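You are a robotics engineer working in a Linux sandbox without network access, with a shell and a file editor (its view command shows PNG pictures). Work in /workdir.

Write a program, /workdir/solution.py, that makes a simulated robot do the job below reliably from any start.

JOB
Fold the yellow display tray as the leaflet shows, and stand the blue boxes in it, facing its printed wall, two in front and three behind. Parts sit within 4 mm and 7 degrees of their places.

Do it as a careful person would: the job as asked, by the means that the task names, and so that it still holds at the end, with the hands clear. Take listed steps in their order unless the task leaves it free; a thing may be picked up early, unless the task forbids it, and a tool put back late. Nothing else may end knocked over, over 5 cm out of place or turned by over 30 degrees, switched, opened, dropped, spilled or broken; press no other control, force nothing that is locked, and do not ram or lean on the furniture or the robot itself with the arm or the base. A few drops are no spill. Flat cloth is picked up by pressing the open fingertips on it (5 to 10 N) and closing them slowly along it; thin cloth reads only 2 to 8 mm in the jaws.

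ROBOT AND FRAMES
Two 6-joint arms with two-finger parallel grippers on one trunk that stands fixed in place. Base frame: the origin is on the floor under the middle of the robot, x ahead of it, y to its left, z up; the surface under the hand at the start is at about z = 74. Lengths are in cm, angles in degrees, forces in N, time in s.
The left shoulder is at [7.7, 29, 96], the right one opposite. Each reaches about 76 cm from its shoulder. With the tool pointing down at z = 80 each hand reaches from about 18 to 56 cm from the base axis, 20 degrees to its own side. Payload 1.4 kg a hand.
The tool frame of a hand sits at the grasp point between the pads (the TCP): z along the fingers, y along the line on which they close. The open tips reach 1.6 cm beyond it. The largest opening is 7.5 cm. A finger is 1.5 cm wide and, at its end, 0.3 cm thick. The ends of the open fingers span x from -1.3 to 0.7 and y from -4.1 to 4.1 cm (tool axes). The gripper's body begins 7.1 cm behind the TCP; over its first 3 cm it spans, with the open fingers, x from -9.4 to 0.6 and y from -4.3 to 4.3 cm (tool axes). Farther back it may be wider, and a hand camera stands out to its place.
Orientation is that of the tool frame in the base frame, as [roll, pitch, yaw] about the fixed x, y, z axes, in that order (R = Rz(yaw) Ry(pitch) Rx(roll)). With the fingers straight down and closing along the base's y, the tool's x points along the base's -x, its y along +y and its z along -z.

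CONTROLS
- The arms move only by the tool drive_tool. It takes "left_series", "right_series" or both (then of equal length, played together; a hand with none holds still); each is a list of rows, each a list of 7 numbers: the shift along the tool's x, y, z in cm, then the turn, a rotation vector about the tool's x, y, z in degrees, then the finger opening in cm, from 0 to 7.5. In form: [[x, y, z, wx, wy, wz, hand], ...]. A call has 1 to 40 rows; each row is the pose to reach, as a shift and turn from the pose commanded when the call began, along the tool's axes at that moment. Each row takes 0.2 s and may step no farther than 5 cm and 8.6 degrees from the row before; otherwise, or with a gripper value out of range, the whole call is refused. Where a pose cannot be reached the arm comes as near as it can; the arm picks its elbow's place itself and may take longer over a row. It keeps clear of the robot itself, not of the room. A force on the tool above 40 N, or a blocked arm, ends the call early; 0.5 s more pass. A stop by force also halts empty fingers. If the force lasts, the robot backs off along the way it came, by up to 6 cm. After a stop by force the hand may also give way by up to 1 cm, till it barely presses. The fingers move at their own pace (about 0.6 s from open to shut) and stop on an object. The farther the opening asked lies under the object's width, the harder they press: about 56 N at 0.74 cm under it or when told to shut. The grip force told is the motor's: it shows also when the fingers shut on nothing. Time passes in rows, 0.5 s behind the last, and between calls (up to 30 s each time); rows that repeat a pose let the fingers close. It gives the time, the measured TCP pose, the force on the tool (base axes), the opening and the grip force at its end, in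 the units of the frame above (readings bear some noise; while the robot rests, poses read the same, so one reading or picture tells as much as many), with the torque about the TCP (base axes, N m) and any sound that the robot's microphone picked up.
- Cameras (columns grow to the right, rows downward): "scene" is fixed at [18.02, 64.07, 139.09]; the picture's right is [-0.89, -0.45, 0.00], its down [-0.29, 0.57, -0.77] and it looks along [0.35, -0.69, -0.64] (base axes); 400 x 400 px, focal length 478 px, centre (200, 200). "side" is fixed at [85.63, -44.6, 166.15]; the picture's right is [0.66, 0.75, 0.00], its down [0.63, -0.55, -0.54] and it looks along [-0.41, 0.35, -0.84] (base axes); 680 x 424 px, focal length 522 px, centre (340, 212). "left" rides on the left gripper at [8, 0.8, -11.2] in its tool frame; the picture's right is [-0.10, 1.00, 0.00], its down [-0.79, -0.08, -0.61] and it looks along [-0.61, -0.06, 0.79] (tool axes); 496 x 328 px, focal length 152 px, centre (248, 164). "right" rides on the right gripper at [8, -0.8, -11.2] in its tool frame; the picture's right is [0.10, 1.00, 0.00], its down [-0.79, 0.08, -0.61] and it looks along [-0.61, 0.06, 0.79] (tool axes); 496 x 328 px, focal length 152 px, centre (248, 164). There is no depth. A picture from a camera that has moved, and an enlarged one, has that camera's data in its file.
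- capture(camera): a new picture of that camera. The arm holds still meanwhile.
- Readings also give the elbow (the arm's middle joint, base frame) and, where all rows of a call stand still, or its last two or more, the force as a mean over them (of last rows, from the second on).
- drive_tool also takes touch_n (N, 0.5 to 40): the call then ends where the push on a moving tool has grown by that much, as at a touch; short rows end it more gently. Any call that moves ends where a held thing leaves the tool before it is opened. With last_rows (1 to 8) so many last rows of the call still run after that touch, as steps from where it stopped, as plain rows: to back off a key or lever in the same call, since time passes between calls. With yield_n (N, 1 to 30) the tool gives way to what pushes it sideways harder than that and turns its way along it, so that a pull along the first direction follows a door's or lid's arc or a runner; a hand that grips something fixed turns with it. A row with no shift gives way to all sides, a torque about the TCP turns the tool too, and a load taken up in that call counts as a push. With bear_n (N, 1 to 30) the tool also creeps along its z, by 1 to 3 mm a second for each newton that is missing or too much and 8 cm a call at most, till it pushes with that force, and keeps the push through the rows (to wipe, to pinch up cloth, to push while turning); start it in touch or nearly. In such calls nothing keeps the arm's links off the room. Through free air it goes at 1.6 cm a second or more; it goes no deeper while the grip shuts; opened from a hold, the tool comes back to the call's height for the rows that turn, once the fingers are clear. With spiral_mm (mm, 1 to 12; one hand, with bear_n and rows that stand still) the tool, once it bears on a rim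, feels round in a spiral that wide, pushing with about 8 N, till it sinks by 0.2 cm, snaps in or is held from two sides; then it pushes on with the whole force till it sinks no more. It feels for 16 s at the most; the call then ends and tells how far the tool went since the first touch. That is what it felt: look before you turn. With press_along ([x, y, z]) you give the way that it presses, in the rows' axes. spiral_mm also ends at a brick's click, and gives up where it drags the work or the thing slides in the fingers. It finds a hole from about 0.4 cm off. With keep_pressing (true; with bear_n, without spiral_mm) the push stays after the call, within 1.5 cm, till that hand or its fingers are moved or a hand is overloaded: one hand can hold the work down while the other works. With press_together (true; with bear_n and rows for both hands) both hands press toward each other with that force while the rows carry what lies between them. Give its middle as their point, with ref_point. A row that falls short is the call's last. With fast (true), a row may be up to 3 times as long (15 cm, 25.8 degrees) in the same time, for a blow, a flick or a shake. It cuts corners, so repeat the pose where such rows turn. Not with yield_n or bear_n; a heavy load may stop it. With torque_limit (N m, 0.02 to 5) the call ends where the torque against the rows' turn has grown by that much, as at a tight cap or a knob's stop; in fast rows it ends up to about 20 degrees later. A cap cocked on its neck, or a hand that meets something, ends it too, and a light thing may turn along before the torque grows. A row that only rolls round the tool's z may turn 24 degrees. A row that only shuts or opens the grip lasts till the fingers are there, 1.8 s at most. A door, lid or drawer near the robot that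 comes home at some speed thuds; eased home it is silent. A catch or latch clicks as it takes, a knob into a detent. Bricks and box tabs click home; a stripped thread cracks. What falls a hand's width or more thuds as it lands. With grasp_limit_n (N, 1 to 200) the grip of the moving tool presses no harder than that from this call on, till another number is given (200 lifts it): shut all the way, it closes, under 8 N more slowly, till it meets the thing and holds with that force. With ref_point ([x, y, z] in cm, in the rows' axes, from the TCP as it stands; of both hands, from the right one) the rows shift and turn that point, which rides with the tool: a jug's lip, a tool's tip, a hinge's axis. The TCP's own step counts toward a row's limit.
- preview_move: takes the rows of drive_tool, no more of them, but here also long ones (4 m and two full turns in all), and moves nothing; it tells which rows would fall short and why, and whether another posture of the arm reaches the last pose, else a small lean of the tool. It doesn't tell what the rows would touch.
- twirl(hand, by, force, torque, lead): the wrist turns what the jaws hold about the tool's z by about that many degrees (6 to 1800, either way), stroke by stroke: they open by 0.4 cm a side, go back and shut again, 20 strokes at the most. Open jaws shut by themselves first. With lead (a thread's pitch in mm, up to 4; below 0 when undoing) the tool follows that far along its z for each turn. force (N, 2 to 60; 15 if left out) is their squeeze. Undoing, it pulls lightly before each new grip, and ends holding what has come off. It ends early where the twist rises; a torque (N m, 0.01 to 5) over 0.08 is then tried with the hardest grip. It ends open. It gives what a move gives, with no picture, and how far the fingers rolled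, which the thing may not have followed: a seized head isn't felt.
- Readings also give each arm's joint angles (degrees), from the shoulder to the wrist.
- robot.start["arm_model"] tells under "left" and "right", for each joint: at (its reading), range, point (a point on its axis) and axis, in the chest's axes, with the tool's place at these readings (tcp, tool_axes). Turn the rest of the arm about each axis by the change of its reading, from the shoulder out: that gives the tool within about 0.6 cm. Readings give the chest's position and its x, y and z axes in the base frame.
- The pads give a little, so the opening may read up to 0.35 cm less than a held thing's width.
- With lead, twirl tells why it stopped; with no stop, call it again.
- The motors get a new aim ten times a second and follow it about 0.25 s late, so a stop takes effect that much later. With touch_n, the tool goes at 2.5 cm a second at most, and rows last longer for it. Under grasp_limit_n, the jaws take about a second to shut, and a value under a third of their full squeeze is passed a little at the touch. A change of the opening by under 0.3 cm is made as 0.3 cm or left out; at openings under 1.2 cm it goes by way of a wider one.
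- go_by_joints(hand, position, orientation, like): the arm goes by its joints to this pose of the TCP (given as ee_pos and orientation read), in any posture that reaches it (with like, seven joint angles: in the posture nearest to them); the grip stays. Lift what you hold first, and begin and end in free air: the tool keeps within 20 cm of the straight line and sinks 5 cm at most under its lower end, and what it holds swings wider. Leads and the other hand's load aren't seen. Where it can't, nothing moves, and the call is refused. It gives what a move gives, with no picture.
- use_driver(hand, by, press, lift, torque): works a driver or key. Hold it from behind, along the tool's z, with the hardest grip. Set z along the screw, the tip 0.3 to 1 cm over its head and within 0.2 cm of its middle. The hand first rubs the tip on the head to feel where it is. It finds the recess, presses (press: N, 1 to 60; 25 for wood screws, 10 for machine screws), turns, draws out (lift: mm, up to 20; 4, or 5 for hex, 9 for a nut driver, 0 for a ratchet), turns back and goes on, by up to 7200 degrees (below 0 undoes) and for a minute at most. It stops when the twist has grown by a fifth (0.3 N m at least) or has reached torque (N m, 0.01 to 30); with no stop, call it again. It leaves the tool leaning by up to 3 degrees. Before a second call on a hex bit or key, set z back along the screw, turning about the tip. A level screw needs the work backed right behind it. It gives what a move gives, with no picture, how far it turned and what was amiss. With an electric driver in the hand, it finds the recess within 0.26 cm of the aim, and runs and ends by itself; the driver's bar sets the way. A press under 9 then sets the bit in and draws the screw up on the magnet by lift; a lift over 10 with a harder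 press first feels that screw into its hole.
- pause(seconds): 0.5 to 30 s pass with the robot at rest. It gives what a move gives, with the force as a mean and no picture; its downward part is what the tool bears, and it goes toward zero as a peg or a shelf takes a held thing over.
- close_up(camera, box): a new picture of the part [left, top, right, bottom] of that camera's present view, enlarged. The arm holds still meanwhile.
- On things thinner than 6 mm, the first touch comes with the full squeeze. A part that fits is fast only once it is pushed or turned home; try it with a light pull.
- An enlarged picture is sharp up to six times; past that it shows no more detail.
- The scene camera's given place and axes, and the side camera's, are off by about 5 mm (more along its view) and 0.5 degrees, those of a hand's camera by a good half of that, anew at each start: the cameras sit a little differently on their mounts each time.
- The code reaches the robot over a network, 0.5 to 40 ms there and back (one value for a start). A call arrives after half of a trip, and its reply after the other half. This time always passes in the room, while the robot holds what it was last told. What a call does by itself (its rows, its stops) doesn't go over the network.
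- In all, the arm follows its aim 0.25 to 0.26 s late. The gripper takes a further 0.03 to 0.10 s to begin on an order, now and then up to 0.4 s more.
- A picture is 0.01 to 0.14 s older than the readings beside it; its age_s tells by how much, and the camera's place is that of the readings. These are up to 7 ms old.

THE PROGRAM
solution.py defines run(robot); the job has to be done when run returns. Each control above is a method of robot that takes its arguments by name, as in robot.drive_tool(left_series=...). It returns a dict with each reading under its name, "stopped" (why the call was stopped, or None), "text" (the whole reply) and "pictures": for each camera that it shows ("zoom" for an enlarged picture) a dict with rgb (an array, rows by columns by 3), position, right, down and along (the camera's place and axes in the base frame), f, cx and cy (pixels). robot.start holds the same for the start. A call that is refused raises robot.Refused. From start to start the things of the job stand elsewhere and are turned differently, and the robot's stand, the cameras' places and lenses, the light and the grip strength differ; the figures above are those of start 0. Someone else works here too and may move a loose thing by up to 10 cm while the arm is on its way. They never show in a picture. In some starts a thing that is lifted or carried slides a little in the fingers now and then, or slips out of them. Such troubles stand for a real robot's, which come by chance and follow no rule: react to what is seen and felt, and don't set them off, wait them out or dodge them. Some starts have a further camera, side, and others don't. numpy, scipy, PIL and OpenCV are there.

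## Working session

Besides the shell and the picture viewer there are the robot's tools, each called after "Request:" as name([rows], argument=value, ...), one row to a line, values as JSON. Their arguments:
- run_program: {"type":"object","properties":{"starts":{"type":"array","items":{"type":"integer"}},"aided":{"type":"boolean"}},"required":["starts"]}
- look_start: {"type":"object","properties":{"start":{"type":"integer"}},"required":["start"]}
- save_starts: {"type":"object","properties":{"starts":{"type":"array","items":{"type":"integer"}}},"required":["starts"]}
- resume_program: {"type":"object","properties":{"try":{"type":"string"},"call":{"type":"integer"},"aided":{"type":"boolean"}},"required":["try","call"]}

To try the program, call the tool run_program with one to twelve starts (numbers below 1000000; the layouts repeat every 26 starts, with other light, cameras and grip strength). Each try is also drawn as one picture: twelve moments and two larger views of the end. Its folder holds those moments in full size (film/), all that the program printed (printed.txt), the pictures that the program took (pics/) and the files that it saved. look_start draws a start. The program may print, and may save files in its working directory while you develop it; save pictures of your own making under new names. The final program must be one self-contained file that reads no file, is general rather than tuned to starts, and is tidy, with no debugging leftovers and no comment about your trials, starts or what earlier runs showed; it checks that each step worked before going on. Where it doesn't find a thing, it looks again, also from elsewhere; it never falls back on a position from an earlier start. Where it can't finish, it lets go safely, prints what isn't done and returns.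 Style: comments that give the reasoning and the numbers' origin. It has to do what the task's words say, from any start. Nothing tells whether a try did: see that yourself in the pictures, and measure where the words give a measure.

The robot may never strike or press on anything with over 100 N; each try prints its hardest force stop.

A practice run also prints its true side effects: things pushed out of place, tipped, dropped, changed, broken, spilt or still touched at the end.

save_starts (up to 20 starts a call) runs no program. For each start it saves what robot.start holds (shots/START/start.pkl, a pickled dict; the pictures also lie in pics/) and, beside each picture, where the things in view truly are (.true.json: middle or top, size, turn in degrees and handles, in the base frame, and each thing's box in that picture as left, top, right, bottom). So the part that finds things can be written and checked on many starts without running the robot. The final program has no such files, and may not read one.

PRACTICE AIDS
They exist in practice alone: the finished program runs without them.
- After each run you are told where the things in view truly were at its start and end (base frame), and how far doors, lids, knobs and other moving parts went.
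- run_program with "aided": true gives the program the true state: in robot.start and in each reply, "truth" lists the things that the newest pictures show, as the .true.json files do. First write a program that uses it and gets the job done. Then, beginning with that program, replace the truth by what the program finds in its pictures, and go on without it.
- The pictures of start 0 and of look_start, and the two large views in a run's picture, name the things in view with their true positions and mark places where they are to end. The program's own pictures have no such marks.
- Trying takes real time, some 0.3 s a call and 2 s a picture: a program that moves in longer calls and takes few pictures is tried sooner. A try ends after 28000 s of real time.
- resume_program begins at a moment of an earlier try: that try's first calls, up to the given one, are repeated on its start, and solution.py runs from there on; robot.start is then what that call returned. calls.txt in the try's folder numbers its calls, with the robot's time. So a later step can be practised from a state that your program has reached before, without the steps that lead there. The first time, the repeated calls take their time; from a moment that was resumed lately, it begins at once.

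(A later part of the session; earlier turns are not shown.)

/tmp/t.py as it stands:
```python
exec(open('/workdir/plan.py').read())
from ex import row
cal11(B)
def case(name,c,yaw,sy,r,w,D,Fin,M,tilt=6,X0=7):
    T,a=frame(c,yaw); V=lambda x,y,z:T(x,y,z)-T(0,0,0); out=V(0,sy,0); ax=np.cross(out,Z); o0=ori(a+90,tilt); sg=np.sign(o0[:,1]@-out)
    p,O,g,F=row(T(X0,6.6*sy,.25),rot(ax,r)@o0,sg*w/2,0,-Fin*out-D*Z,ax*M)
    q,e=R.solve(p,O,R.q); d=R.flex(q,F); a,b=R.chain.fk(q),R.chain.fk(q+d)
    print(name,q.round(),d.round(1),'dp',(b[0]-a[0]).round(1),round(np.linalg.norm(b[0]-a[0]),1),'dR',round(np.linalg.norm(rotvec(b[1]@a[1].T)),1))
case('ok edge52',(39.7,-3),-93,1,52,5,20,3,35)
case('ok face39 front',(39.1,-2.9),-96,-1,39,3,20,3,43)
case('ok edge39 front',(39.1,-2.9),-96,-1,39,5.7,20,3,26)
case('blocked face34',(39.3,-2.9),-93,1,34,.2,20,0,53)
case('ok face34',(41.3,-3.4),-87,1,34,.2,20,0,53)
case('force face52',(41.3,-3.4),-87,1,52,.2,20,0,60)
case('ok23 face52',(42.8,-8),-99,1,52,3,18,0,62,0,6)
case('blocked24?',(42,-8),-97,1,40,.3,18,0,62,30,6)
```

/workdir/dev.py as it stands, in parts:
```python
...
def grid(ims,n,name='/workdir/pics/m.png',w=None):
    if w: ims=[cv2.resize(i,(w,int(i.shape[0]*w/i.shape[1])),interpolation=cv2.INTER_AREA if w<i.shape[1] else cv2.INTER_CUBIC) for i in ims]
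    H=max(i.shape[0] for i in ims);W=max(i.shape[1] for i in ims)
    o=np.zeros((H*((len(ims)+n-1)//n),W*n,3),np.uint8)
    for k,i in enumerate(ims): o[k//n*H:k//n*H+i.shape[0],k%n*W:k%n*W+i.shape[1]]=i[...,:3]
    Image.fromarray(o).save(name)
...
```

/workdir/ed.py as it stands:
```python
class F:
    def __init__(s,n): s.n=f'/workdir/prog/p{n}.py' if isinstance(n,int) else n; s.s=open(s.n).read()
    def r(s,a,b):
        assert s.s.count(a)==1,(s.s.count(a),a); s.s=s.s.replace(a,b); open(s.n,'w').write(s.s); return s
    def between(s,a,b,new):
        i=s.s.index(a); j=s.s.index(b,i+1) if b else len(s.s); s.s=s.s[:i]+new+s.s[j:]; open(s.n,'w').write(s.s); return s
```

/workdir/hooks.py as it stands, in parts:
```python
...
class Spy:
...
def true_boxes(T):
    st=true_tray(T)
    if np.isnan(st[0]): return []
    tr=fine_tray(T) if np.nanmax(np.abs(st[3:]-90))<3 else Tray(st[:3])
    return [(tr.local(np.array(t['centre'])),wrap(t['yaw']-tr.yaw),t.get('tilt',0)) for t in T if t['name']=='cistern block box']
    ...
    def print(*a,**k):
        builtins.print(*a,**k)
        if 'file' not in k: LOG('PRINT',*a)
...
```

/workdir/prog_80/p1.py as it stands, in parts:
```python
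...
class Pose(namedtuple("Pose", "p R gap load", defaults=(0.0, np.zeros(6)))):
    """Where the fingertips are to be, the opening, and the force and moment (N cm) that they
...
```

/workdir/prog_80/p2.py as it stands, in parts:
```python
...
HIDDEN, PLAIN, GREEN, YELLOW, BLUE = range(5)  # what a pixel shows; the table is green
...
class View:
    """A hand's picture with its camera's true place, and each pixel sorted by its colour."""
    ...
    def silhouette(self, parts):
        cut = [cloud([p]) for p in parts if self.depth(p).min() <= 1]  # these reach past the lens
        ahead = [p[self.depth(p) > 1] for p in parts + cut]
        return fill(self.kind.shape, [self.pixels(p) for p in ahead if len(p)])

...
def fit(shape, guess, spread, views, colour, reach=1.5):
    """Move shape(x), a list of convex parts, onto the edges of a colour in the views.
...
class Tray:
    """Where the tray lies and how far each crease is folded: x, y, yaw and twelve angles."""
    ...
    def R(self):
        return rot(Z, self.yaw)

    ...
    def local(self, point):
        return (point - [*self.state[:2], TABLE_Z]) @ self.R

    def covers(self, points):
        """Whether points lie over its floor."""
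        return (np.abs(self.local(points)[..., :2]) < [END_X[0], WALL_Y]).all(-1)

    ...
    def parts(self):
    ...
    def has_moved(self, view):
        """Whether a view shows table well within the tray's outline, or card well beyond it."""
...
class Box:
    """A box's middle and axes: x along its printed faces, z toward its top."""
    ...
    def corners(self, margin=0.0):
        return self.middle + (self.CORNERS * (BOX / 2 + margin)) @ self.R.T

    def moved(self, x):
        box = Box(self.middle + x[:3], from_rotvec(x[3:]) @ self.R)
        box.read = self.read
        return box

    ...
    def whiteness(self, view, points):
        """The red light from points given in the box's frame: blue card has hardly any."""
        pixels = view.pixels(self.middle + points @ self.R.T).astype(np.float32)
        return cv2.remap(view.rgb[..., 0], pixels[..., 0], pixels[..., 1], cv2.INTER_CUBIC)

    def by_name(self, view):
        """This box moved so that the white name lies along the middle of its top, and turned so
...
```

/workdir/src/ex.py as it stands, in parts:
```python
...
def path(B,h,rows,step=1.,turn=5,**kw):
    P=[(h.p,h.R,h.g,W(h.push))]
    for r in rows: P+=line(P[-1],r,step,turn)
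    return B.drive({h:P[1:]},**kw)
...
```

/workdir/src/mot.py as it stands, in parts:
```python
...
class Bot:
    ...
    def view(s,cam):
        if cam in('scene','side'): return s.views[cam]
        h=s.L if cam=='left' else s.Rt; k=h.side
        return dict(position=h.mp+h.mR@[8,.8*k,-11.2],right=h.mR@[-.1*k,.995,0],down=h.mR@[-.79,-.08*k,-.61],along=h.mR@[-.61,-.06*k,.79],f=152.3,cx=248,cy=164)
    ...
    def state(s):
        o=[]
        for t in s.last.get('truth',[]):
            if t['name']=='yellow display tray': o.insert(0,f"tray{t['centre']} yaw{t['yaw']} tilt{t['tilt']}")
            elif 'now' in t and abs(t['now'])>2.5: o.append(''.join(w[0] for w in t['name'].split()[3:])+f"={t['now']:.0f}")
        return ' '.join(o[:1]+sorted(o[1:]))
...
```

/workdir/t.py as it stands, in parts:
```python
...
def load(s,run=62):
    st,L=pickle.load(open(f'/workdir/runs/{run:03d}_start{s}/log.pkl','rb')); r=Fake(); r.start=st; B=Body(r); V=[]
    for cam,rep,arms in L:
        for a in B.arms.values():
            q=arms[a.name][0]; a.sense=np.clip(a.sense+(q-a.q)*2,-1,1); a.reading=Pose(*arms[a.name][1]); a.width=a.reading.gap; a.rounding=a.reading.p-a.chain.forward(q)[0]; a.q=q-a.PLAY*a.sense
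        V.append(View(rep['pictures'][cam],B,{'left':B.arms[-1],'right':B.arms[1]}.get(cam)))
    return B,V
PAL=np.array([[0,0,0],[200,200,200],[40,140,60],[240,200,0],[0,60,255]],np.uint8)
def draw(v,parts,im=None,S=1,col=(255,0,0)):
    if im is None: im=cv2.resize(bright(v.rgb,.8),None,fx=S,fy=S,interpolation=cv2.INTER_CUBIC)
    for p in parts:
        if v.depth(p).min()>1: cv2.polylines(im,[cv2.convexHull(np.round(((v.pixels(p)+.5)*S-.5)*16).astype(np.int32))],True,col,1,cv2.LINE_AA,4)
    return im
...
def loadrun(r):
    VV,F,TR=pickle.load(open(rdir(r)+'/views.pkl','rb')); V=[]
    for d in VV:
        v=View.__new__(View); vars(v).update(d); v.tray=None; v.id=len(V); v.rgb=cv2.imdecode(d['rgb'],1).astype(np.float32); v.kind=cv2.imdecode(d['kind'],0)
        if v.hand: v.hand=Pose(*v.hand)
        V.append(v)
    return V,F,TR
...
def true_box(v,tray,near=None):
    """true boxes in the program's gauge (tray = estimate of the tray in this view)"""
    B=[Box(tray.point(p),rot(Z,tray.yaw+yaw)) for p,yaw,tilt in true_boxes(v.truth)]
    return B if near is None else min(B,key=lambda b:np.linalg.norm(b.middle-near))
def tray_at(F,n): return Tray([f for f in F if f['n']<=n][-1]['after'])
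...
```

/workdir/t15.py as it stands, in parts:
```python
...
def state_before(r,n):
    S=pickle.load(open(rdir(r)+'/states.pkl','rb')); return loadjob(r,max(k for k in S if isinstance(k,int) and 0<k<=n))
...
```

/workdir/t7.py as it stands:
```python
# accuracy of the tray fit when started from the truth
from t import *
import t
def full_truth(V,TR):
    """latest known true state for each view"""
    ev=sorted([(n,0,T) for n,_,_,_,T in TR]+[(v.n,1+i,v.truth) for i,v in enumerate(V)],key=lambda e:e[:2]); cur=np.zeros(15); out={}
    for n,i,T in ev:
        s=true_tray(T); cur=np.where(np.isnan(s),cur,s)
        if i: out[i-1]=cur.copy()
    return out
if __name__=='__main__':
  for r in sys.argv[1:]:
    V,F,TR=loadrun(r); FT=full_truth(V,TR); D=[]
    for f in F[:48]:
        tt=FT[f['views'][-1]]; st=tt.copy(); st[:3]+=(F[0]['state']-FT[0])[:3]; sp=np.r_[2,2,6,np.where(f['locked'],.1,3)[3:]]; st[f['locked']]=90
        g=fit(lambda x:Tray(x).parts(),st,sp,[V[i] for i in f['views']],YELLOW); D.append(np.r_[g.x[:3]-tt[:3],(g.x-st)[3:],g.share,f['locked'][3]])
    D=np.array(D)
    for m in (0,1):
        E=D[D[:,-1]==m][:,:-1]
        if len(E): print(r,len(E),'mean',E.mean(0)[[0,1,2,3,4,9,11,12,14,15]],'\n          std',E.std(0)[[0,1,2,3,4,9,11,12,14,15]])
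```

```bash
cd /workdir && sed -n 331,610p prog/p2.py; cat t.py
```

```text
    def follow(self, views, worked=(), expected=()):
        """Update the state from views; returns whether they show the tray well. worked names the
        creases that were just moved, and expected the angles that they should have now."""
        guess, spread = self.state.copy(), np.r_[0.1, 0.1, 0.4, np.where(self.locked, 0.1, 2.0)[3:]]
        guess[list(worked)], spread[list(worked)] = expected, 6
        worths = [self.WORTH[view.kind] for view in views]

        def score(state):  # a crease that hardly shows keeps its guess: a change costs pixels
            parts = Tray(state).parts()
            cover = sum(np.vdot(worth, view.silhouette([p[view.near_face(p)] for p in parts]))
                        for worth, view in zip(worths, views))
            return cover - np.minimum(np.abs(state - guess), 20)[3:] @ (16 / spread[3:])

        elsewhere = Tray(guess)
        elsewhere.search(views, np.arange(-44, 45, 4))
        elsewhere.search(views, np.arange(-4, 5, 2))  # its shadow changes with its place
        starts = [(Tray(guess), spread[:3])]
        if (np.abs(elsewhere.state - guess)[:3] > [0.8, 0.8, 3]).any():
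            starts.append((elsewhere, [2, 2, 6]))
        fits = []
        for tray, leeway in starts:
            tray.state[:3] = fit(lambda x: Tray(np.r_[x, guess[3:]]).parts(), tray.state[:3],
                                 leeway, views, YELLOW).x
            for places, angles in tray.variants():
                trials = np.tile(tray.state, (1 + len(angles), 1))
                trials[1:, places] = angles
                tray.state = max(np.unique(np.where(self.locked, guess, trials), axis=0), key=score)
            fits.append(fit(lambda x: Tray(x).parts(), tray.state, spread, views, YELLOW, 0.8))
        found = fits[-1] if score(fits[-1].x) > 1.03 * score(fits[0].x) else fits[0]
        if found.matched < 40 or found.share < (0.4 if self.closed else 0.55):  # its rim is ragged
            return False
        # Untouched creases keep their angles unless the change is plain, so noise cannot add up.
        kept = self.locked | (spread == 2) & (np.abs(found.x - guess) < 8)
        self.state = np.where(kept, guess, found.x)
        return True

    def refine(self, view):
        """Fit the closed tray to a view of its whole rim. Its size tells by how much the camera's
        height is overrated, which is returned. The rim measures 1 % more than the creases."""
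        x = fit(lambda x: [p + x[3] * Z for p in Tray(np.r_[x[:3], self.state[3:]]).parts()],
                np.r_[self.state[:3], 0], [1, 1, 3, 0.3], [view], YELLOW, 0.8).x
        self.state[:3] = x[:3]
        return x[3] - 0.01 * (view.origin[2] - TABLE_Z - RIM)

    def has_moved(self, view):
        """Whether a view shows table well within the tray's outline, or card well beyond it."""
        mask, shown = view.silhouette(self.parts()), view.kind != HIDDEN
        near, far = (cv2.dilate(mask, np.ones((size, size))) for size in (9, 25))
        within = view.kind[shown & (cv2.erode(mask, np.ones((9, 9))) > 0)]
        beyond = view.kind[shown & (near < far)]
        return (within == GREEN).sum() > 0.012 * len(within) or (beyond == YELLOW).sum() > 0.07 * len(beyond)


def blank_in_camera(view, tray):
    """The flat blank's place and axes in a view's camera frame, and a weight for their errors;
    None if the view does not show it well."""
    tray = Tray(tray.state[:3])
    tray.search([view], np.arange(-15, 16, 3))
    middle, flat = tray.point((0, 0, 0)), tray.parts()
    found = fit(lambda x: [(p - middle) @ from_rotvec(x[3:]).T + middle + x[:3] for p in flat],
                np.zeros(6), [3, 3, 3, 6, 6, 6], [view], YELLOW, reach=3.5)
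    if found.matched < 50 or found.share < 0.6:
        return None
    # Beyond the picture's own noise, the arm's model is good to about 0.5 mm and 0.1 degrees.
    covariance = found.covariance + np.diag([0.05] * 3 + [0.1] * 3) ** 2
    return (view.axes.T @ (middle + found.x[:3] - view.origin),
            view.axes.T @ from_rotvec(found.x[3:]) @ tray.R,
            np.linalg.inv(np.linalg.cholesky(covariance)))


def tip_pixel(views):
    """Where one hand's camera shows the shut fingers' end: the top of the wedge that stays dark
    while the background changes."""
    u, v = np.round(views[0].pixels(views[0].hand.p)).astype(int) - [14, 18]
    patch = np.percentile([view.rgb[v:v + 28, u:u + 29, 0] for view in views], 80, axis=0)
    bright, dark = np.median(patch), patch[-4:].min()
    finger = np.clip(2 * (bright - patch) / (bright - dark) - 0.5, 0, 1)
    widths = np.minimum.accumulate(finger.sum(1)[::-1])[::-1]
    row = np.interp(2.5, widths, np.arange(28))  # half of the 5 pixels that the end is wide
    columns = finger[int(row):int(row) + 5].sum(0) + 1e-6
    return np.array([u + columns @ np.arange(29) / columns.sum(), v + row])


def calibrate(body, views, tray):
    """Find the errors of both arms that make all views agree on one blank lying on the table,
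    and put the fingertips where their cameras see them. Returns whether the views agree."""
    arms = list(body.arms.values())
    sights = [(view, blank_in_camera(view, tray)) for view in views]
    sights = [(view, *sight) for view, sight in sights if sight]
    if min(sum(sight[0].arm is arm for sight in sights) for arm in arms) < 6:
        return False
    own_views = [[sight[0] for sight in sights if sight[0].arm is arm] for arm in arms]
    tips = [(own[0], tip_pixel(own)) for own in own_views]
    # The errors' likely sizes, from the robot's description.
    likely = np.tile([4] * 6 + [1.5] * 3 + [1, 1, 0.3] + [0.3] * 3 + [0.3] * 3, 2)

    def misses(x):
        for arm, errors in zip(arms, x[3:].reshape(2, -1)):
            arm.errors = errors.copy()
        out, blank = [], Tray(x[:3])
        for view, p, R, weight in sights:
            view.place_camera()
            out.append(weight @ np.r_[view.origin + view.axes @ p - blank.point((0, 0, 0)),
                                      rotvec(view.axes @ R @ blank.R.T)])
        for view, pixel in tips:  # the edge that shows lies 0.4 cm toward the camera
            out.append((view.pixels(view.hand.p + 0.4 * view.hand.R[:, 0]) - pixel) / 0.5)
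        return np.concatenate(out + [x[3:] / likely])

    start = np.concatenate([tray.state[:3]] + [arm.errors for arm in arms])
    x = least_squares(misses, least_squares(misses, start).x, loss="soft_l1", f_scale=2).x
    left = np.abs(misses(x)[:6 * len(sights)]).reshape(-1, 6).max(1)
    for view in views:
        view.place_camera()
    tray.state[:3] = x[:3]
    return (left > 5).sum() <= 1


# ---------------------------------------------------------------- the boxes

class Box:
    """A box's middle and axes: x along its printed faces, z toward its top."""

    CORNERS = np.array(list(itertools.product(SIDES, repeat=3)))
    INSIDE = np.array(list(itertools.product((-0.8, -0.3, 0.3, 0.8), repeat=3))) * BOX / 2
    NAME, NAME_Y = 4.0, -0.11  # the length of the name on its top, and where its ink is centred
    POSTURES = (np.eye(3), rot(X, 90), rot(Y, 90))  # standing, on a face, on a narrow side

    def __init__(self, middle, R):
        self.middle, self.R = np.array(middle, float), R
        self.share = 0.0    # of its outline that met an edge when it was measured
        self.looks = 0      # how often a hand has looked at it from near by
        self.placings = 0   # how often it has been stood in the tray since it last passed there
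        self.read = 0.0     # how many clear looks at its name agree on which way round it is

    @classmethod
    def resting(cls, spot, yaw, posture=POSTURES[0], floor=0.0):
        return cls([*spot[:2], TABLE_Z + floor + np.abs(posture[2]) @ BOX / 2],
                   rot(Z, yaw) @ posture)

    @property
    def yaw(self):
        return turn_between(Z, X, self.R[:, 0])

    @property
    def standing(self):
        return self.R[2, 2] > cos(12)

    def corners(self, margin=0.0):
        return self.middle + (self.CORNERS * (BOX / 2 + margin)) @ self.R.T

    def moved(self, x):
        box = Box(self.middle + x[:3], from_rotvec(x[3:]) @ self.R)
        box.read = self.read
        return box

    def distance(self, points):
        outside = np.abs((points - self.middle) @ self.R) - BOX / 2
        return np.linalg.norm(np.maximum(outside, 0), axis=-1)

    def blue_share(self, view):
        """How much of the box's volume shows blue in a view, and how much shows at all."""
        kinds = view.kind_of(self.middle + self.INSIDE @ self.R.T)
        return (kinds == BLUE).mean(), (kinds != HIDDEN).mean()

    def best_views(self, views):
        """The four nearest views that show most of it."""
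        return sorted(views, key=lambda view: np.prod(self.blue_share(view)) ** 2
                      / np.linalg.norm(view.origin - self.middle))[-4:]

    def is_in(self, views):
        blue, seen = np.sum([self.blue_share(view) for view in self.best_views(views)], 0)
        return blue > 0.7 * seen > 0

    def measured(self, views, reach):
        """This box moved onto its edges in the views, with the share of its outline that met
        one. It stays level on what it rests on."""
        found = fit(lambda x: [self.moved(x).corners()], np.zeros(6),
                    [2, 2, 0.005, 0.05, 0.05, 20], views, BLUE, reach)
        box = self.moved(found.x)
        sure = np.sqrt(np.diag(found.covariance))[:2].max() < 0.3 and found.matched >= 12
        box.share = found.share if sure else 0.0
        return box

    def whiteness(self, view, points):
        """The red light from points given in the box's frame: blue card has hardly any."""
        pixels = view.pixels(self.middle + points @ self.R.T).astype(np.float32)
        return cv2.remap(view.rgb[..., 0], pixels[..., 0], pixels[..., 1], cv2.INTER_CUBIC)

    def by_name(self, view):
        """This box moved so that the white name lies along the middle of its top, and turned so
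        that it reads from its -y side; None if the view does not show the name well."""
        box = self
        x, y = np.meshgrid(np.arange(-3, 3.01, 0.04), np.arange(-1.4, 1.41, 0.04))
        for band in (0.9, 0.6, 0.45):
            ink = box.whiteness(view, np.dstack([x, y, np.full_like(x, BOX[2] / 2)]))
            ink = cv2.morphologyEx(ink, cv2.MORPH_TOPHAT, np.ones((27, 1))) * (np.abs(y) < band)
            level = np.median(ink.max(0))
            inked = np.clip(3 * ink.max(0) / (level + 1) - 1, 0, 1)
            inked = cv2.morphologyEx(inked[None], cv2.MORPH_CLOSE, np.ones((1, 7)))[0]
            inked = np.r_[np.minimum.accumulate(inked[75::-1])[:0:-1], np.minimum.accumulate(inked[75:])]
            ink = np.maximum(ink - 0.2 * level, 0) * inked + 1e-9
            line = np.polyfit(x.ravel(), y.ravel(), 2, w=np.sqrt(ink.ravel()))
            along = inked @ x[0] / (inked.sum() + 1e-9)
            box = box.moved(np.r_[box.R @ [along, np.average(y, weights=ink), 0],
                                  box.R[:, 2] * np.degrees(line[1] + 2 * line[0] * along)])
        height = np.sqrt(np.average((y - np.polyval(line, x)) ** 2, weights=ink))
        if level < 15 or abs(0.04 * inked.sum() - self.NAME) > 0.25 or height > 0.2:
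            return None
        # The tall letters stand at both ends, so the line through the ink curves up there.
        box.read += np.clip(line[0] / 0.009, -1, 1)
        if box.read < 0:
            box.read, box.R = -box.read, box.R @ rot(Z, 180)
        return box.moved(np.r_[-self.NAME_Y * box.R[:, 1], 0, 0, 0])

    def by_print(self, view):
        """This fallen box with its top at the right end. By rectified pictures, a face has its ring
        0.5 cm above the middle, and a narrow side its bar code 2.4 cm below."""
        up, turn = np.round(self.R[2]), np.arange(0, 360, 10)[:, None]
        height, radius = (0.5, 1.2) if up[1] else (-2.4, 0.8)
        mark = up * BOX / 2 + radius * (cos(turn) * Z + sin(turn) * np.cross(up, Z))
        here, there = self.whiteness(view, np.stack([mark + height * Z, mark - height * Z])).mean(1)
        return Box(self.middle, self.R if here > there else self.R @ rot(up, 180))


def standing_in(tray, view):
    """The boxes that stand in the closed tray. There their glossy sides mirror the yellow card,
    so they are found by their blue tops and the names on them."""
    found = []
    top = np.array([(x, y, BOX[2] / 2) for x in (-2, -0.7, 0.7, 2) for y in (-1.1, 1.1)])
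    for x, y, yaw in itertools.product(range(-18, 19), range(-10, 11), range(0, 180, 15)):
        box = Box.resting(tray.point((x / 2, y / 2, 0)), tray.yaw + yaw, floor=CARD)
        kinds = view.kind_of(box.middle + top @ box.R.T)
        if ((kinds == BLUE).sum() >= max(5, (kinds != HIDDEN).sum())
                and all(other.distance(box.middle) > 1 for other in found)):
            found += filter(None, [box.by_name(view)])
    return found


def box_near(spot, floor, views):
    """The box that best fits the edges about a spot, in any turn; standing if that fits well."""
    views = Box.resting(spot, 0).best_views(views)
    best = None
    for posture in Box.POSTURES:
        fits = [Box.resting(spot, yaw, posture, floor).measured(views, 2.0)
                for yaw in range(-180, 0, 30)]
        box = max(fits, key=lambda box: box.share)
        if best is None or box.share > best.share + 0.1:
            best = box
        if best.share > 0.8:
            break
    return best


def find_boxes(views, where, tray, known, count):
    """Up to count boxes other than the known ones, on the cells of the map named by where.
    Each view votes on the space over the table: a box's volume is blue from all sides."""
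    worth = np.array([0, -0.2, -1.5, -1, 1], np.float32)  # by the pixel's kind; print is plain
    space = MAP + np.array([0.9, 2.7, 4.5, 6.2, 7.6])[:, None, None, None] * Z
    found, where = [], where.copy()
    for _ in range(count + 4):
        taken = [box.corners(0.4) for box in known + found]
        votes = sum(worth[view.without(taken).kind_of(space)] for view in views)
        tall, low = (cv2.blur(layer.mean(0), (7, 7)) for layer in (votes, votes[:2]))
        score = np.maximum(tall, 0.7 * low) * where
        if len(found) == count or score.max() < 0.25:
            break
        spot = MAP[np.unravel_index(score.argmax(), score.shape)]
        where &= np.linalg.norm(MAP - spot, axis=-1) > 3
        box = box_near(spot, CARD * tray.covers(spot), views)
        if box.share > 0.55 and all(other.distance(box.middle) > 1.5 for other in known + found):
            for view in box.best_views(views) if box.standing else ():
                named = box.by_name(view)
                if named:  # several views place it better than one, so take only which way it reads
                    box.read, box.R = named.read, box.R @ rot(Z, 180 * (named.R[:, 0] @ box.R[:, 0] < 0))
            found.append(box)
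    return found


import pickle,time,sys
from dev import grid,truth,bright
for f in sorted(__import__('glob').glob('/workdir/prog/p[0-9].py')): exec(compile(open(f).read(),f,'exec'))
np.set_printoptions(precision=2,suppress=True,linewidth=190)
class Fake: pass
def load(s,run=62):
    st,L=pickle.load(open(f'/workdir/runs/{run:03d}_start{s}/log.pkl','rb')); r=Fake(); r.start=st; B=Body(r); V=[]
    for cam,rep,arms in L:
        for a in B.arms.values():
            q=arms[a.name][0]; a.sense=np.clip(a.sense+(q-a.q)*2,-1,1); a.reading=Pose(*arms[a.name][1]); a.width=a.reading.gap; a.rounding=a.reading.p-a.chain.forward(q)[0]; a.q=q-a.PLAY*a.sense
        V.append(View(rep['pictures'][cam],B,{'left':B.arms[-1],'right':B.arms[1]}.get(cam)))
    return B,V
PAL=np.array([[0,0,0],[200,200,200],[40,140,60],[240,200,0],[0,60,255]],np.uint8)
def draw(v,parts,im=None,S=1,col=(255,0,0)):
    if im is None: im=cv2.resize(bright(v.rgb,.8),None,fx=S,fy=S,interpolation=cv2.INTER_CUBIC)
    for p in parts:
        if v.depth(p).min()>1: cv2.polylines(im,[cv2.convexHull(np.round(((v.pixels(p)+.5)*S-.5)*16).astype(np.int32))],True,col,1,cv2.LINE_AA,4)
    return im
def loadcal(s):
    B,V=load(s); E,st=pickle.load(open(f'runs/062_start{s}/cal.pkl','rb'))
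    for a,e in zip(B.arms.values(),E): a.errors=e
    H=[v for v in V if v.arm]
    for v in H: v.place_camera()
    return B,H,Tray(st)
import glob
def rdir(r): return glob.glob(f'/workdir/runs/{r}*')[0]
def loadrun(r):
    VV,F,TR=pickle.load(open(rdir(r)+'/views.pkl','rb')); V=[]
    for d in VV:
        v=View.__new__(View); vars(v).update(d); v.tray=None; v.id=len(V); v.rgb=cv2.imdecode(d['rgb'],1).astype(np.float32); v.kind=cv2.imdecode(d['kind'],0)
        if v.hand: v.hand=Pose(*v.hand)
        V.append(v)
    return V,F,TR
_h=open('/workdir/hooks.py').read(); exec(_h[_h.index('def true_tray'):_h.index('def hook')])
def loadjob(r,n=-1):
    S=pickle.load(open(rdir(r)+'/states.pkl','rb'))[n]; f=Fake(); f.start=S['start']; f.Refused=KeyError
    J=Job(f); restore(J,S); return J
def trace(r,a,b,sides=(1,-1),box=False,cut='('):
    """fingertips in the true tray's frame (gauge taken from the first follow)"""
    V,F,TR=loadrun(r); J=loadjob(r); est=Tray((F[0]['state'] if F else J.bench.tray.state)[:3]); tru=Tray(true_tray(TR[0][4])[:3])
    for n,t,stop,rep,T in TR:
        if a<=n<=b:
            st=true_tray(T); s=f'{n} {t:.0f} '+('' if box else fmt(st)[fmt(st).index(cut):])
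            for sx in sides:
                arm=J.bench.arms[sx]; arm.sense*=0; arm.read(rep); p=tru.point(est.local(arm.now.p)); l=Tray(st[:3]).local(p)
                s+=f' | {l.round(2 if box else 1)} w{arm.width:.2f} F{np.round(rep[arm.name+"_wrist_force"]).astype(int)}'
                if box: x=min(true_boxes(T),key=lambda x:np.linalg.norm(x[0]-l)); s+=f' z-axis {(arm.now.R[:,2]@Tray(st[:3]).R)} box {x[0]} {x[1]} {x[2]}'
            print(s,(stop or '')[:40])
def show(r,ids,n=3,true=False):
    V,F,TR=loadrun(r); ims=[]
    for i in ids:
        f=[f for f in F if i in f['views']]
        ims.append(draw(V[i],Tray(f[-1]['after']).parts() if f else []))
    grid(ims,n)
def crop(v,parts,im,S,W=500,H=400):
    c=(v.pixels(np.vstack(parts)).clip(0,[495,327])); c=((c.min(0)+c.max(0))/2*S).astype(int); x=np.clip(c[0]-W//2,0,im.shape[1]-W); y=np.clip(c[1]-H//2,0,im.shape[0]-H); return im[y:y+H,x:x+W]
def showtrue(r,ids,S=2,kind=True):
    from t7 import full_truth
    V,F,TR=loadrun(r); FT=full_truth(V,TR); g=np.r_[(F[0]['state']-FT[0])[:3],np.zeros(12)]; A=[];B=[]
    for i in ids:
        P=Tray(FT[i]+g).parts(); v=V[i]
        A.append(crop(v,P,draw(v,[] if kind else P,S=S),S)); B.append(crop(v,P,draw(v,P,cv2.resize(PAL[v.kind],None,fx=S,fy=S,interpolation=0),S),S))
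    grid(A+B*kind,len(ids) if kind else 3)
fine_boxes=true_boxes
def edges(v,parts,box,S=3,colour=YELLOW,reach=4):
    l,t_,r,b=box; im=cv2.resize(bright(v.rgb,.8),None,fx=S,fy=S,interpolation=cv2.INTER_CUBIC)
    a,b_,tt,px,n=v.outline(parts,colour); m=v.edge_offsets(px,n,colour,np.full(len(px),reach))
    for p,nn,mm in zip(px,n,m):
        cv2.circle(im,tuple(np.round((p+.5)*S-.5).astype(int)),1,(255,0,0),-1)
        if not np.isnan(mm): cv2.circle(im,tuple(np.round((p+nn*mm+.5)*S-.5).astype(int)),1,(0,255,255),-1)
    return im[t_*S:b*S,l*S:r*S]
def true_box(v,tray,near=None):
    """true boxes in the program's gauge (tray = estimate of the tray in this view)"""
    B=[Box(tray.point(p),rot(Z,tray.yaw+yaw)) for p,yaw,tilt in true_boxes(v.truth)]
    return B if near is None else min(B,key=lambda b:np.linalg.norm(b.middle-near))
def tray_at(F,n): return Tray([f for f in F if f['n']<=n][-1]['after'])
def kinds(v,box,S):
    l,t_,r,b=box; return cv2.resize(PAL[v.kind[t_:b,l:r]],None,fx=S,fy=S,interpolation=0)
```

```bash
cd /workdir && export OMP_NUM_THREADS=1 OPENBLAS_NUM_THREADS=1 && cat t15.py t16.py bl.py; python3 - <<'E'
from t import *
V,F,TR=loadrun('080_start19')
ims=[]
for v in V:
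    if v.n in (586,641) or abs(v.n-586)<2 or abs(v.n-641)<2:
        tr=tray_at(F,v.n); print(v.id,v.n,tr.has_moved(v),tr.state[:3])
        mask, shown = v.silhouette(tr.parts()), v.kind != HIDDEN
        near, far = (cv2.dilate(mask, np.ones((size, size))) for size in (9, 25))
        within = v.kind[shown & (cv2.erode(mask, np.ones((9, 9))) > 0)]
        beyond = v.kind[shown & (near < far)]
        print((within==GREEN).mean(),(beyond==YELLOW).mean(),len(within),len(beyond))
        ims+=[draw(v,tr.parts()),draw(v,tr.parts(),PAL[v.kind].copy())]
grid(ims,2)
E
```

```text
from t import *
from t7 import full_truth
def state_before(r,n):
    S=pickle.load(open(rdir(r)+'/states.pkl','rb')); return loadjob(r,max(k for k in S if isinstance(k,int) and 0<k<=n))
if __name__=='__main__':
  for r in ('075_start3','075_start6','075_start10','075_start12'):
    V,F,TR=loadrun(r); out=[]
    for v in V:
        last=[x for x in TR if x[0]<v.n][-1][3]; nm='right' if v.arm==1 else 'left'
        if last[nm+'_grip_force']>4 and last[nm+'_grip_width']>3:
            tr=state_before(r,v.n).bench.tray
            if tr.closed and tr.covers(v.hand.p):
                def sc(tr):
                    mask, shown = v.silhouette(tr.parts()), v.kind != HIDDEN
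                    near, far = (cv2.dilate(mask, np.ones((size, size))) for size in (9, 25))
                    within = v.kind[shown & (cv2.erode(mask, np.ones((9, 9))) > 0)]; beyond = v.kind[shown & (near < far)]
                    return max((within==GREEN).mean()/.012,(beyond==YELLOW).mean()/.07)
                out.append(f'{v.n}:{sc(tr):.1f}/'+f'{min(sc(Tray(tr.state+np.r_[d,np.zeros(13)])) for d in ([1.3,0],[-1.3,0],[0,1.3],[0,-1.3])):.1f}')
    print(r,*out)
from t15 import *
def overheads(r):
    V,F,TR=loadrun(r); out=[]
    for f in F:
        v=V[f['views'][0]]
        if f['locked'][3:].all() and len(f['views'])==1 and abs(Tray(f['state']).local(v.hand.p)[0])<2: out.append(v)
    return V,out
def set_true(b,v,noise=0.3):
    b.boxes=[x.moved(np.r_[np.random.randn(2)*noise,0,0,0,np.random.randn()*2]) for x in true_box(v,b.tray)]
    for x in b.boxes: x.middle[2]=TABLE_Z+4.1+CARD*b.tray.covers(x.middle); x.read=3
if __name__=='__main__':
  for r in sys.argv[1:]:
    V,O=overheads(r); E={1:[],-1:[]}; fails=[]
    for v in O:
        J=state_before(r,v.n); b=J.bench; set_true(b,v); b.tour=lambda *a:fails.append(v.id) or [v]
        try: b.see_tray([v],whole_rim=True)
        except Trouble: continue
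        for x in b.packed:
            if not J.porter.measure(x,v): fails.append(('m',v.id)); continue
            l=b.tray.local(x.middle); t=min(true_boxes(v.truth),key=lambda t:np.linalg.norm(t[0]-l)); E[v.arm].append([*(l-t[0])[:2],wrap(x.yaw-b.tray.yaw-t[1])])
    print(r,'fails',fails,*[f'| {k} n{len(e)} {np.mean(e,0)} sd {np.std(e,0)}' for k,e in E.items() if e])
"""box log, one line a carry: bl.py RUN"""
from t import *
import re
for d in sorted(glob.glob(f'runs/{sys.argv[1]}*')):
    VV,F,TR=pickle.load(open(d+'/views.pkl','rb')); L=open(d+'/out.txt').read().split('\n'); print('==',d[5:]); P=np.array(PLACES)
    def errs(n):
        T=[x for x in TR if x[0]<=n][-1][4]; B=[b for b in true_boxes(T) if abs(b[0][0])<11 and abs(b[0][1])<7]
        return {int(np.linalg.norm(P-b[0][:2],axis=1).argmin()):b for b in B}
    last=max([i for i,l in enumerate(L) if 'press_home' in l] or [0]); s=''; seen={}
    for l in L[last:]:
        w=l.split()
        if len(w)<3: continue
        if w[2]=='settle' and w[4]=='0.08': s=f'{w[0]} {w[3]} n{w[5]} '+''.join(l.split('->')[1:])
        elif 'measure True' in l and s:
            m=np.array(re.search(r'True \[(.*?)\]',l)[1].split(),float); i=int(np.linalg.norm(P-m,axis=1).argmin()); t=re.search(r'true \[(.*?)\] (\S+)',l); tt=np.array(t[1].split(),float) if t else m
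            if i not in seen or np.abs(seen[i]-tt).max()>(.06 if t else .13): print(s,f'place {i} meas',m-P[i],*(['true',tt-P[i],t[2]] if t else []))
            seen[i]=tt
        elif w[2]=='carry': s=''
        elif w[2] in('PRINT','STOP','TEXT','END','settle') or w[3:4] in(['held'],['FAIL']) or 'False' in l or 'File' in l: print(' '.join(w)[:130])
110 585 True [ 36.18  -1.35 -95.18]
0.012495230827928272 0.0 10484 4008
123 640 True [ 36.06  -1.49 -95.19]
0.01491828202204485 0.0 10524 3972
```

View /workdir/pics/m.png

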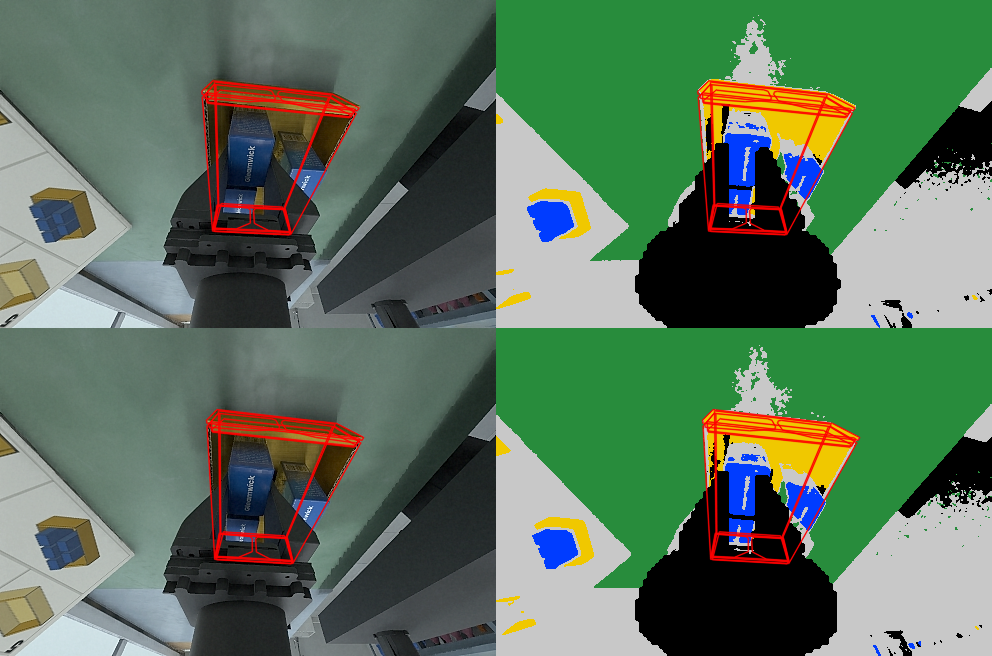

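```bash
cd /workdir && export OMP_NUM_THREADS=1 OPENBLAS_NUM_THREADS=1 && python3 - <<'E'
import sys; sys.path.insert(0,'/workdir')
from ed import F
F(2).r('''        within = view.kind[shown & (cv2.erode(mask, np.ones((9, 9))) > 0)]
        beyond = view.kind[shown & (near < far)]
        return (within == GREEN).sum() > 0.012 * len(within) or (beyond == YELLOW).sum() > 0.07 * len(beyond)''',
'''        # Specks of green are not the table: they show where a blue box mirrors the yellow card.
        table = cv2.morphologyEx(np.uint8(view.kind == GREEN), cv2.MORPH_OPEN, np.ones((9, 9)))
        within = table[shown & (cv2.erode(mask, np.ones((9, 9))) > 0)]
        beyond = view.kind[shown & (near < far)] == YELLOW
        return within.sum() > 0.012 * len(within) or beyond.sum() > 0.07 * len(beyond)''')
E
cat > t15b.py <<'E'
from t15 import *
for r in sys.argv[1:]:
    V,F,TR=loadrun(r); out=[]
    for v in V:
        last=[x for x in TR if x[0]<v.n][-1][3]; nm='right' if v.arm==1 else 'left'
        if last[nm+'_grip_force']>4 and last[nm+'_grip_width']>3:
            tr=state_before(r,v.n).bench.tray
            if tr.closed and tr.covers(v.hand.p):
                def sc(tr):
                    mask, shown = v.silhouette(tr.parts()), v.kind != HIDDEN
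                    near, far = (cv2.dilate(mask, np.ones((size, size))) for size in (9, 25))
                    table = cv2.morphologyEx(np.uint8(v.kind == GREEN), cv2.MORPH_OPEN, np.ones((9, 9)))
                    within = table[shown & (cv2.erode(mask, np.ones((9, 9))) > 0)]; beyond = v.kind[shown & (near < far)]
                    return max((within).mean()/.012,(beyond==YELLOW).mean()/.07)
                out.append(f'{sc(tr):.1f}/'+f'{min(sc(Tray(tr.state+np.r_[d,np.zeros(13)])) for d in ([1.3,0],[-1.3,0],[0,1.3],[0,-1.3])):.1f}')
    print(r,*out)
E
python3 t15b.py 080_start15 080_start17 080_start19 080_start20 080_start21 080_start22
python3 - <<'E'
from t15 import *
ims=[]
for r,i in (('080_start17',94),('080_start21',93)):
    V,F,TR=loadrun(r); v=V[i]; tr=state_before(r,v.n).bench.tray
    tb=true_box(v,tr,v.hand.p)
    print(r,v.n,tr.local(v.hand.p),tr.local(tb.middle),(v.hand.p-tb.middle)@tb.R, [t for t in true_boxes(v.truth) if np.linalg.norm(t[0]-tr.local(tb.middle))<.1])
    im=draw(v,[tb.corners()[::2]],S=4); ims.append(im[80*4:230*4,190*4:310*4])
grid(ims,2)
E
grep -n "held" runs/080_start*/out.txt | cut -c1-170
```

```text
080_start15 0.0/0.0 0.0/0.0 0.0/0.1 0.0/0.3 0.0/0.0 0.0/0.1 0.0/0.0 0.0/3.8
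080_start17 0.0/2.6 0.0/3.8 0.0/0.0 0.0/0.1 0.0/1.7 0.0/3.5 0.0/4.0 0.0/1.1 0.0/0.1 0.0/1.4
080_start19 0.0/2.8 0.0/0.0 0.0/2.1 0.0/0.4 0.0/0.0 0.0/4.3 0.0/2.8 0.0/3.4 0.0/3.2
080_start20 0.0/2.7 0.0/3.6 0.0/0.0 0.0/0.0 0.0/2.4 0.0/4.0 0.0/4.0 0.0/0.7 0.0/0.0 0.0/3.3 0.0/0.0
080_start21 0.0/2.7 0.0/0.0 0.0/2.5 0.0/0.3 0.0/0.0 0.0/3.6 0.0/0.0 0.0/4.3
080_start22 0.0/2.9 0.0/4.1 0.0/0.0 0.0/0.0 0.0/2.2 0.0/4.2 0.0/0.1 0.0/0.0 0.0/4.4 0.0/3.8
080_start17 526 [-0.29  3.03 17.08] [-0.2   2.77 16.1 ] [-0.09  0.26  0.98] [(array([-0.2 ,  2.77, 16.1 ]), np.float64(0.05439796560341392), 0)]
080_start21 499 [ 3.17 -3.15 17.06] [ 3.22 -3.35 16.3 ] [-0.04  0.21  0.76] [(array([ 3.22, -3.35, 16.3 ]), np.float64(0.6867045806409351), 0)]
runs/080_start17/out.txt:70: 526   998    v94 held right w3.6 t15 [0.6 0.  0. ] err [-0.58  0.25  0.08] true tilt 0
runs/080_start21/out.txt:66: 499   943    v93 held right w3.6 t15 [ 0.6 -0.   0. ] err [-0.61  0.21 -0.07] true tilt 0
runs/080_start22/out.txt:5:  47    71    v19 held right w5.4 t0 [-0.   -0.32  0.  ] err [0.15 0.06 0.1 ] true tilt 1
runs/080_start22/out.txt:57: 411   793    v75 held right w3.6 t30 [ 0.01 -0.01  2.64] err [ 0.06  0.26 -0.14] true tilt 2
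```

View /workdir/pics/m.png

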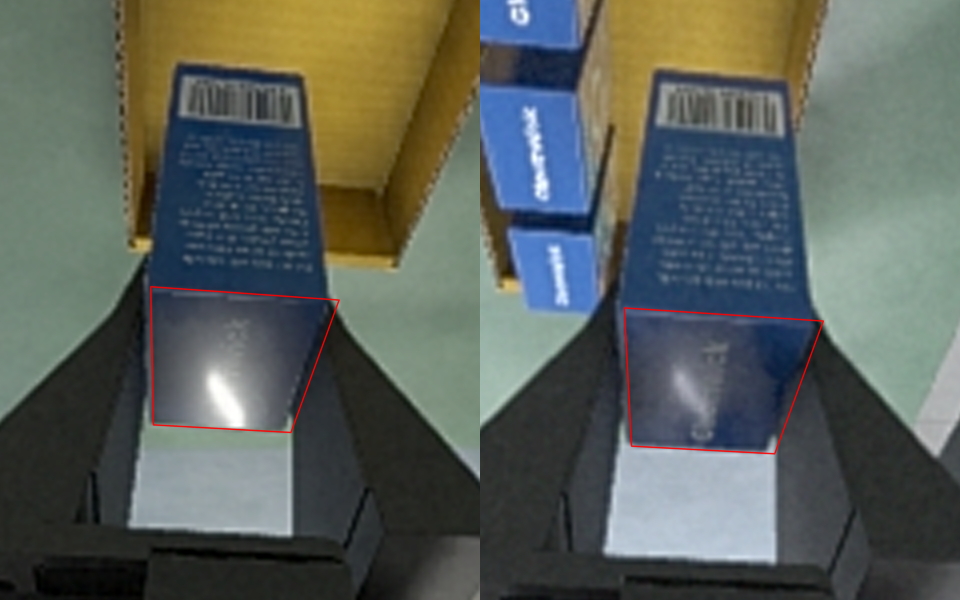

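```bash
cd /workdir && export OMP_NUM_THREADS=1 OPENBLAS_NUM_THREADS=1 && grep -n "Specks" prog/p2.py && cat > t22.py <<'E'
"""held views: name shift against the truth, with glare measures"""
from t15 import *
def helds(r):
    V,F,TR=loadrun(r)
    for v in V:
        p=[x for x in TR if x[0]<v.n]
        if not p: continue
        last=p[-1][3]; nm='right' if v.arm==1 else 'left'
        if last[nm+'_grip_force']>4 and last[nm+'_grip_width']>3:
            tr=state_before(r,v.n).bench.tray
            if tr.closed and tr.covers(v.hand.p): yield v,tr,true_box(v,tr,v.hand.p)
if __name__=='__main__':
  for r in sys.argv[1:]:
    out=[]
    for v,tr,tb in helds(r):
        tb.middle+=v.hand.R[:,1]*((v.hand.p-tb.middle)@v.hand.R[:,1])
        x, y = np.meshgrid(np.arange(-2.4, 2.41, 0.04), np.arange(-1.4, 1.41, 0.04))
        w=tb.whiteness(v,np.dstack([x,y,np.full_like(x,4.1)])); ink=cv2.morphologyEx(w,cv2.MORPH_TOPHAT,np.ones((27,1))); back=(w-ink)[np.abs(y)<.45]; ink=ink*(np.abs(y)<.45); level=np.median(ink.max(0))
        n=tb.by_name(v)
        out.append(f't{np.degrees(np.arccos(-v.hand.R[2,2])):.0f}:'+('none' if not n else f'{((n.middle-tb.middle)@tr.R)[0]*v.arm:+.2f}')+f' L{level:.0f} B{np.percentile(back,90):.0f} |')
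    print(r,*out)
E
python3 t22.py 080_start15 080_start17 080_start19 080_start20 080_start21 080_start22
```

```text
379:        # Specks of green are not the table: they show where a blue box mirrors the yellow card.
080_start15 t30:none L17 B52 | t30:-0.20 L28 B61 | t0:-0.11 L117 B30 | t15:none L84 B170 | t15:none L60 B140 | t0:-0.03 L106 B25 | t0:+0.11 L81 B16 | t0:-0.06 L129 B30 |
080_start17 t15:none L34 B122 | t0:-0.06 L48 B9 | t15:none L73 B145 | t0:+0.09 L96 B16 | t0:+0.09 L97 B19 | t1:+0.00 L98 B18 | t0:+0.06 L103 B18 | t0:+0.13 L49 B9 | t0:+0.20 L103 B16 | t15:-0.05 L54 B30 |
080_start19 t15:none L51 B109 | t15:+0.15 L66 B24 | t15:+0.06 L69 B26 | t15:none L35 B53 | t0:+0.17 L56 B5 | t1:+0.01 L99 B18 | t1:+0.29 L65 B6 | t1:none L57 B9 | t0:+0.00 L60 B8 |
080_start20 t15:none L71 B156 | t0:+0.07 L57 B14 | t30:+0.08 L29 B28 | t0:+0.07 L91 B17 | t15:+0.07 L61 B26 | t0:+0.06 L110 B21 | t0:+0.07 L91 B17 | t15:none L50 B92 | t0:+0.13 L71 B14 | t0:+0.01 L53 B12 | t0:+0.19 L88 B18 |
080_start21 t15:none L77 B138 | t15:+0.18 L67 B31 | t15:+0.04 L63 B31 | t15:none L42 B74 | t1:+0.22 L116 B27 | t1:none L63 B19 | t15:none L51 B35 | t0:+0.09 L126 B25 |
080_start22 t30:none L47 B96 | t1:+0.04 L49 B9 | t15:+0.14 L71 B28 | t1:+0.02 L101 B20 | t15:-0.02 L59 B30 | t0:-0.03 L119 B24 | t15:none L36 B41 | t15:none L34 B29 | t1:+0.08 L107 B21 | t1:+0.02 L114 B24 |
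```

```bash
cd /workdir && export OMP_NUM_THREADS=1 OPENBLAS_NUM_THREADS=1 && cat > t23.py <<'E'
from t22 import *
import os
if not os.path.exists('helds.pkl'):
    H=[]
    for d in sorted(glob.glob('runs/080_*')+glob.glob('runs/075_*')+glob.glob('runs/076_*')):
        r=d[5:]
        try:
            for v,tr,tb in helds(r):
                tilt=min(true_boxes(v.truth),key=lambda t:np.linalg.norm(t[0]-tr.local(tb.middle)))[2]
                dd=dict(vars(v)); dd['rgb']=v.rgb.astype(np.uint8); dd['hand']=tuple(v.hand); H.append((r,dd,tr.state,tb.middle,tb.R,tilt))
        except Exception as e: print(r,e)
    pickle.dump(H,open('helds.pkl','wb'))
def allheld():
    for r,dd,st,m,R,tilt in pickle.load(open('helds.pkl','rb')):
        v=View.__new__(View); vars(v).update(dd); v.rgb=v.rgb.astype(np.float32); v.hand=Pose(*v.hand); yield r,v,Tray(st),Box(m,R),tilt
if __name__=='__main__':
    E=[]; np.random.seed(0)
    for r,v,tr,tb,tilt in allheld():
        side=v.hand.R[:,1]; back=np.cross(Z,side); tb.middle+=side*((v.hand.p-tb.middle)@side)
        row=[]
        for slide in (0,1,2.5):
            b=tb.moved(np.r_[slide*Z+back*np.random.randn()*.15,0,0,0])
            def shape(x): return [b.moved(np.r_[x[0]*back+x[1]*side-x[2]*Z,0,0,0]).corners()]
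            f=max((fit(shape,[0,0,s],[.25,.1,1],[v],BLUE,.8) for s in (0,1,2,3)),key=lambda f:f.share)
            m=shape(f.x)[0].mean(0)-tb.middle; row+=[m@back,m[2],f.share]
        E.append([np.degrees(np.arccos(-v.hand.R[2,2])),tr.local(tb.middle)[2],*row])
    E=np.array(E)
    for t0 in (0,15,30):
      for lo in (0,1):
        e=E[(np.abs(E[:,0]-t0)<5)&((E[:,1]<8)==lo)]
        if len(e): print(t0,'low' if lo else 'high',len(e),np.median(e[:,2:],0),e[:,2:].std(0))
E
python3 t23.py
```

```text
0 high 14 [-0.07 -0.27  0.85 -0.07 -0.25  0.85 -0.09 -0.25  0.86] [0.1  0.81 0.12 0.1  0.81 0.11 0.1  0.73 0.14]
0 low 78 [-0.04 -0.    0.81 -0.02  0.58  0.82 -0.01  1.17  0.83] [0.13 0.81 0.14 0.14 1.   0.12 0.12 1.16 0.11]
15 high 32 [-0.1  -0.12  0.86 -0.08 -0.11  0.86 -0.09 -0.09  0.86] [0.08 0.09 0.1  0.07 0.09 0.1  0.07 0.76 0.09]
30 high 12 [0.03 0.1  0.92 0.02 0.11 0.9  0.01 0.16 0.92] [0.14 0.17 0.08 0.13 0.16 0.07 0.12 1.16 0.06]
```

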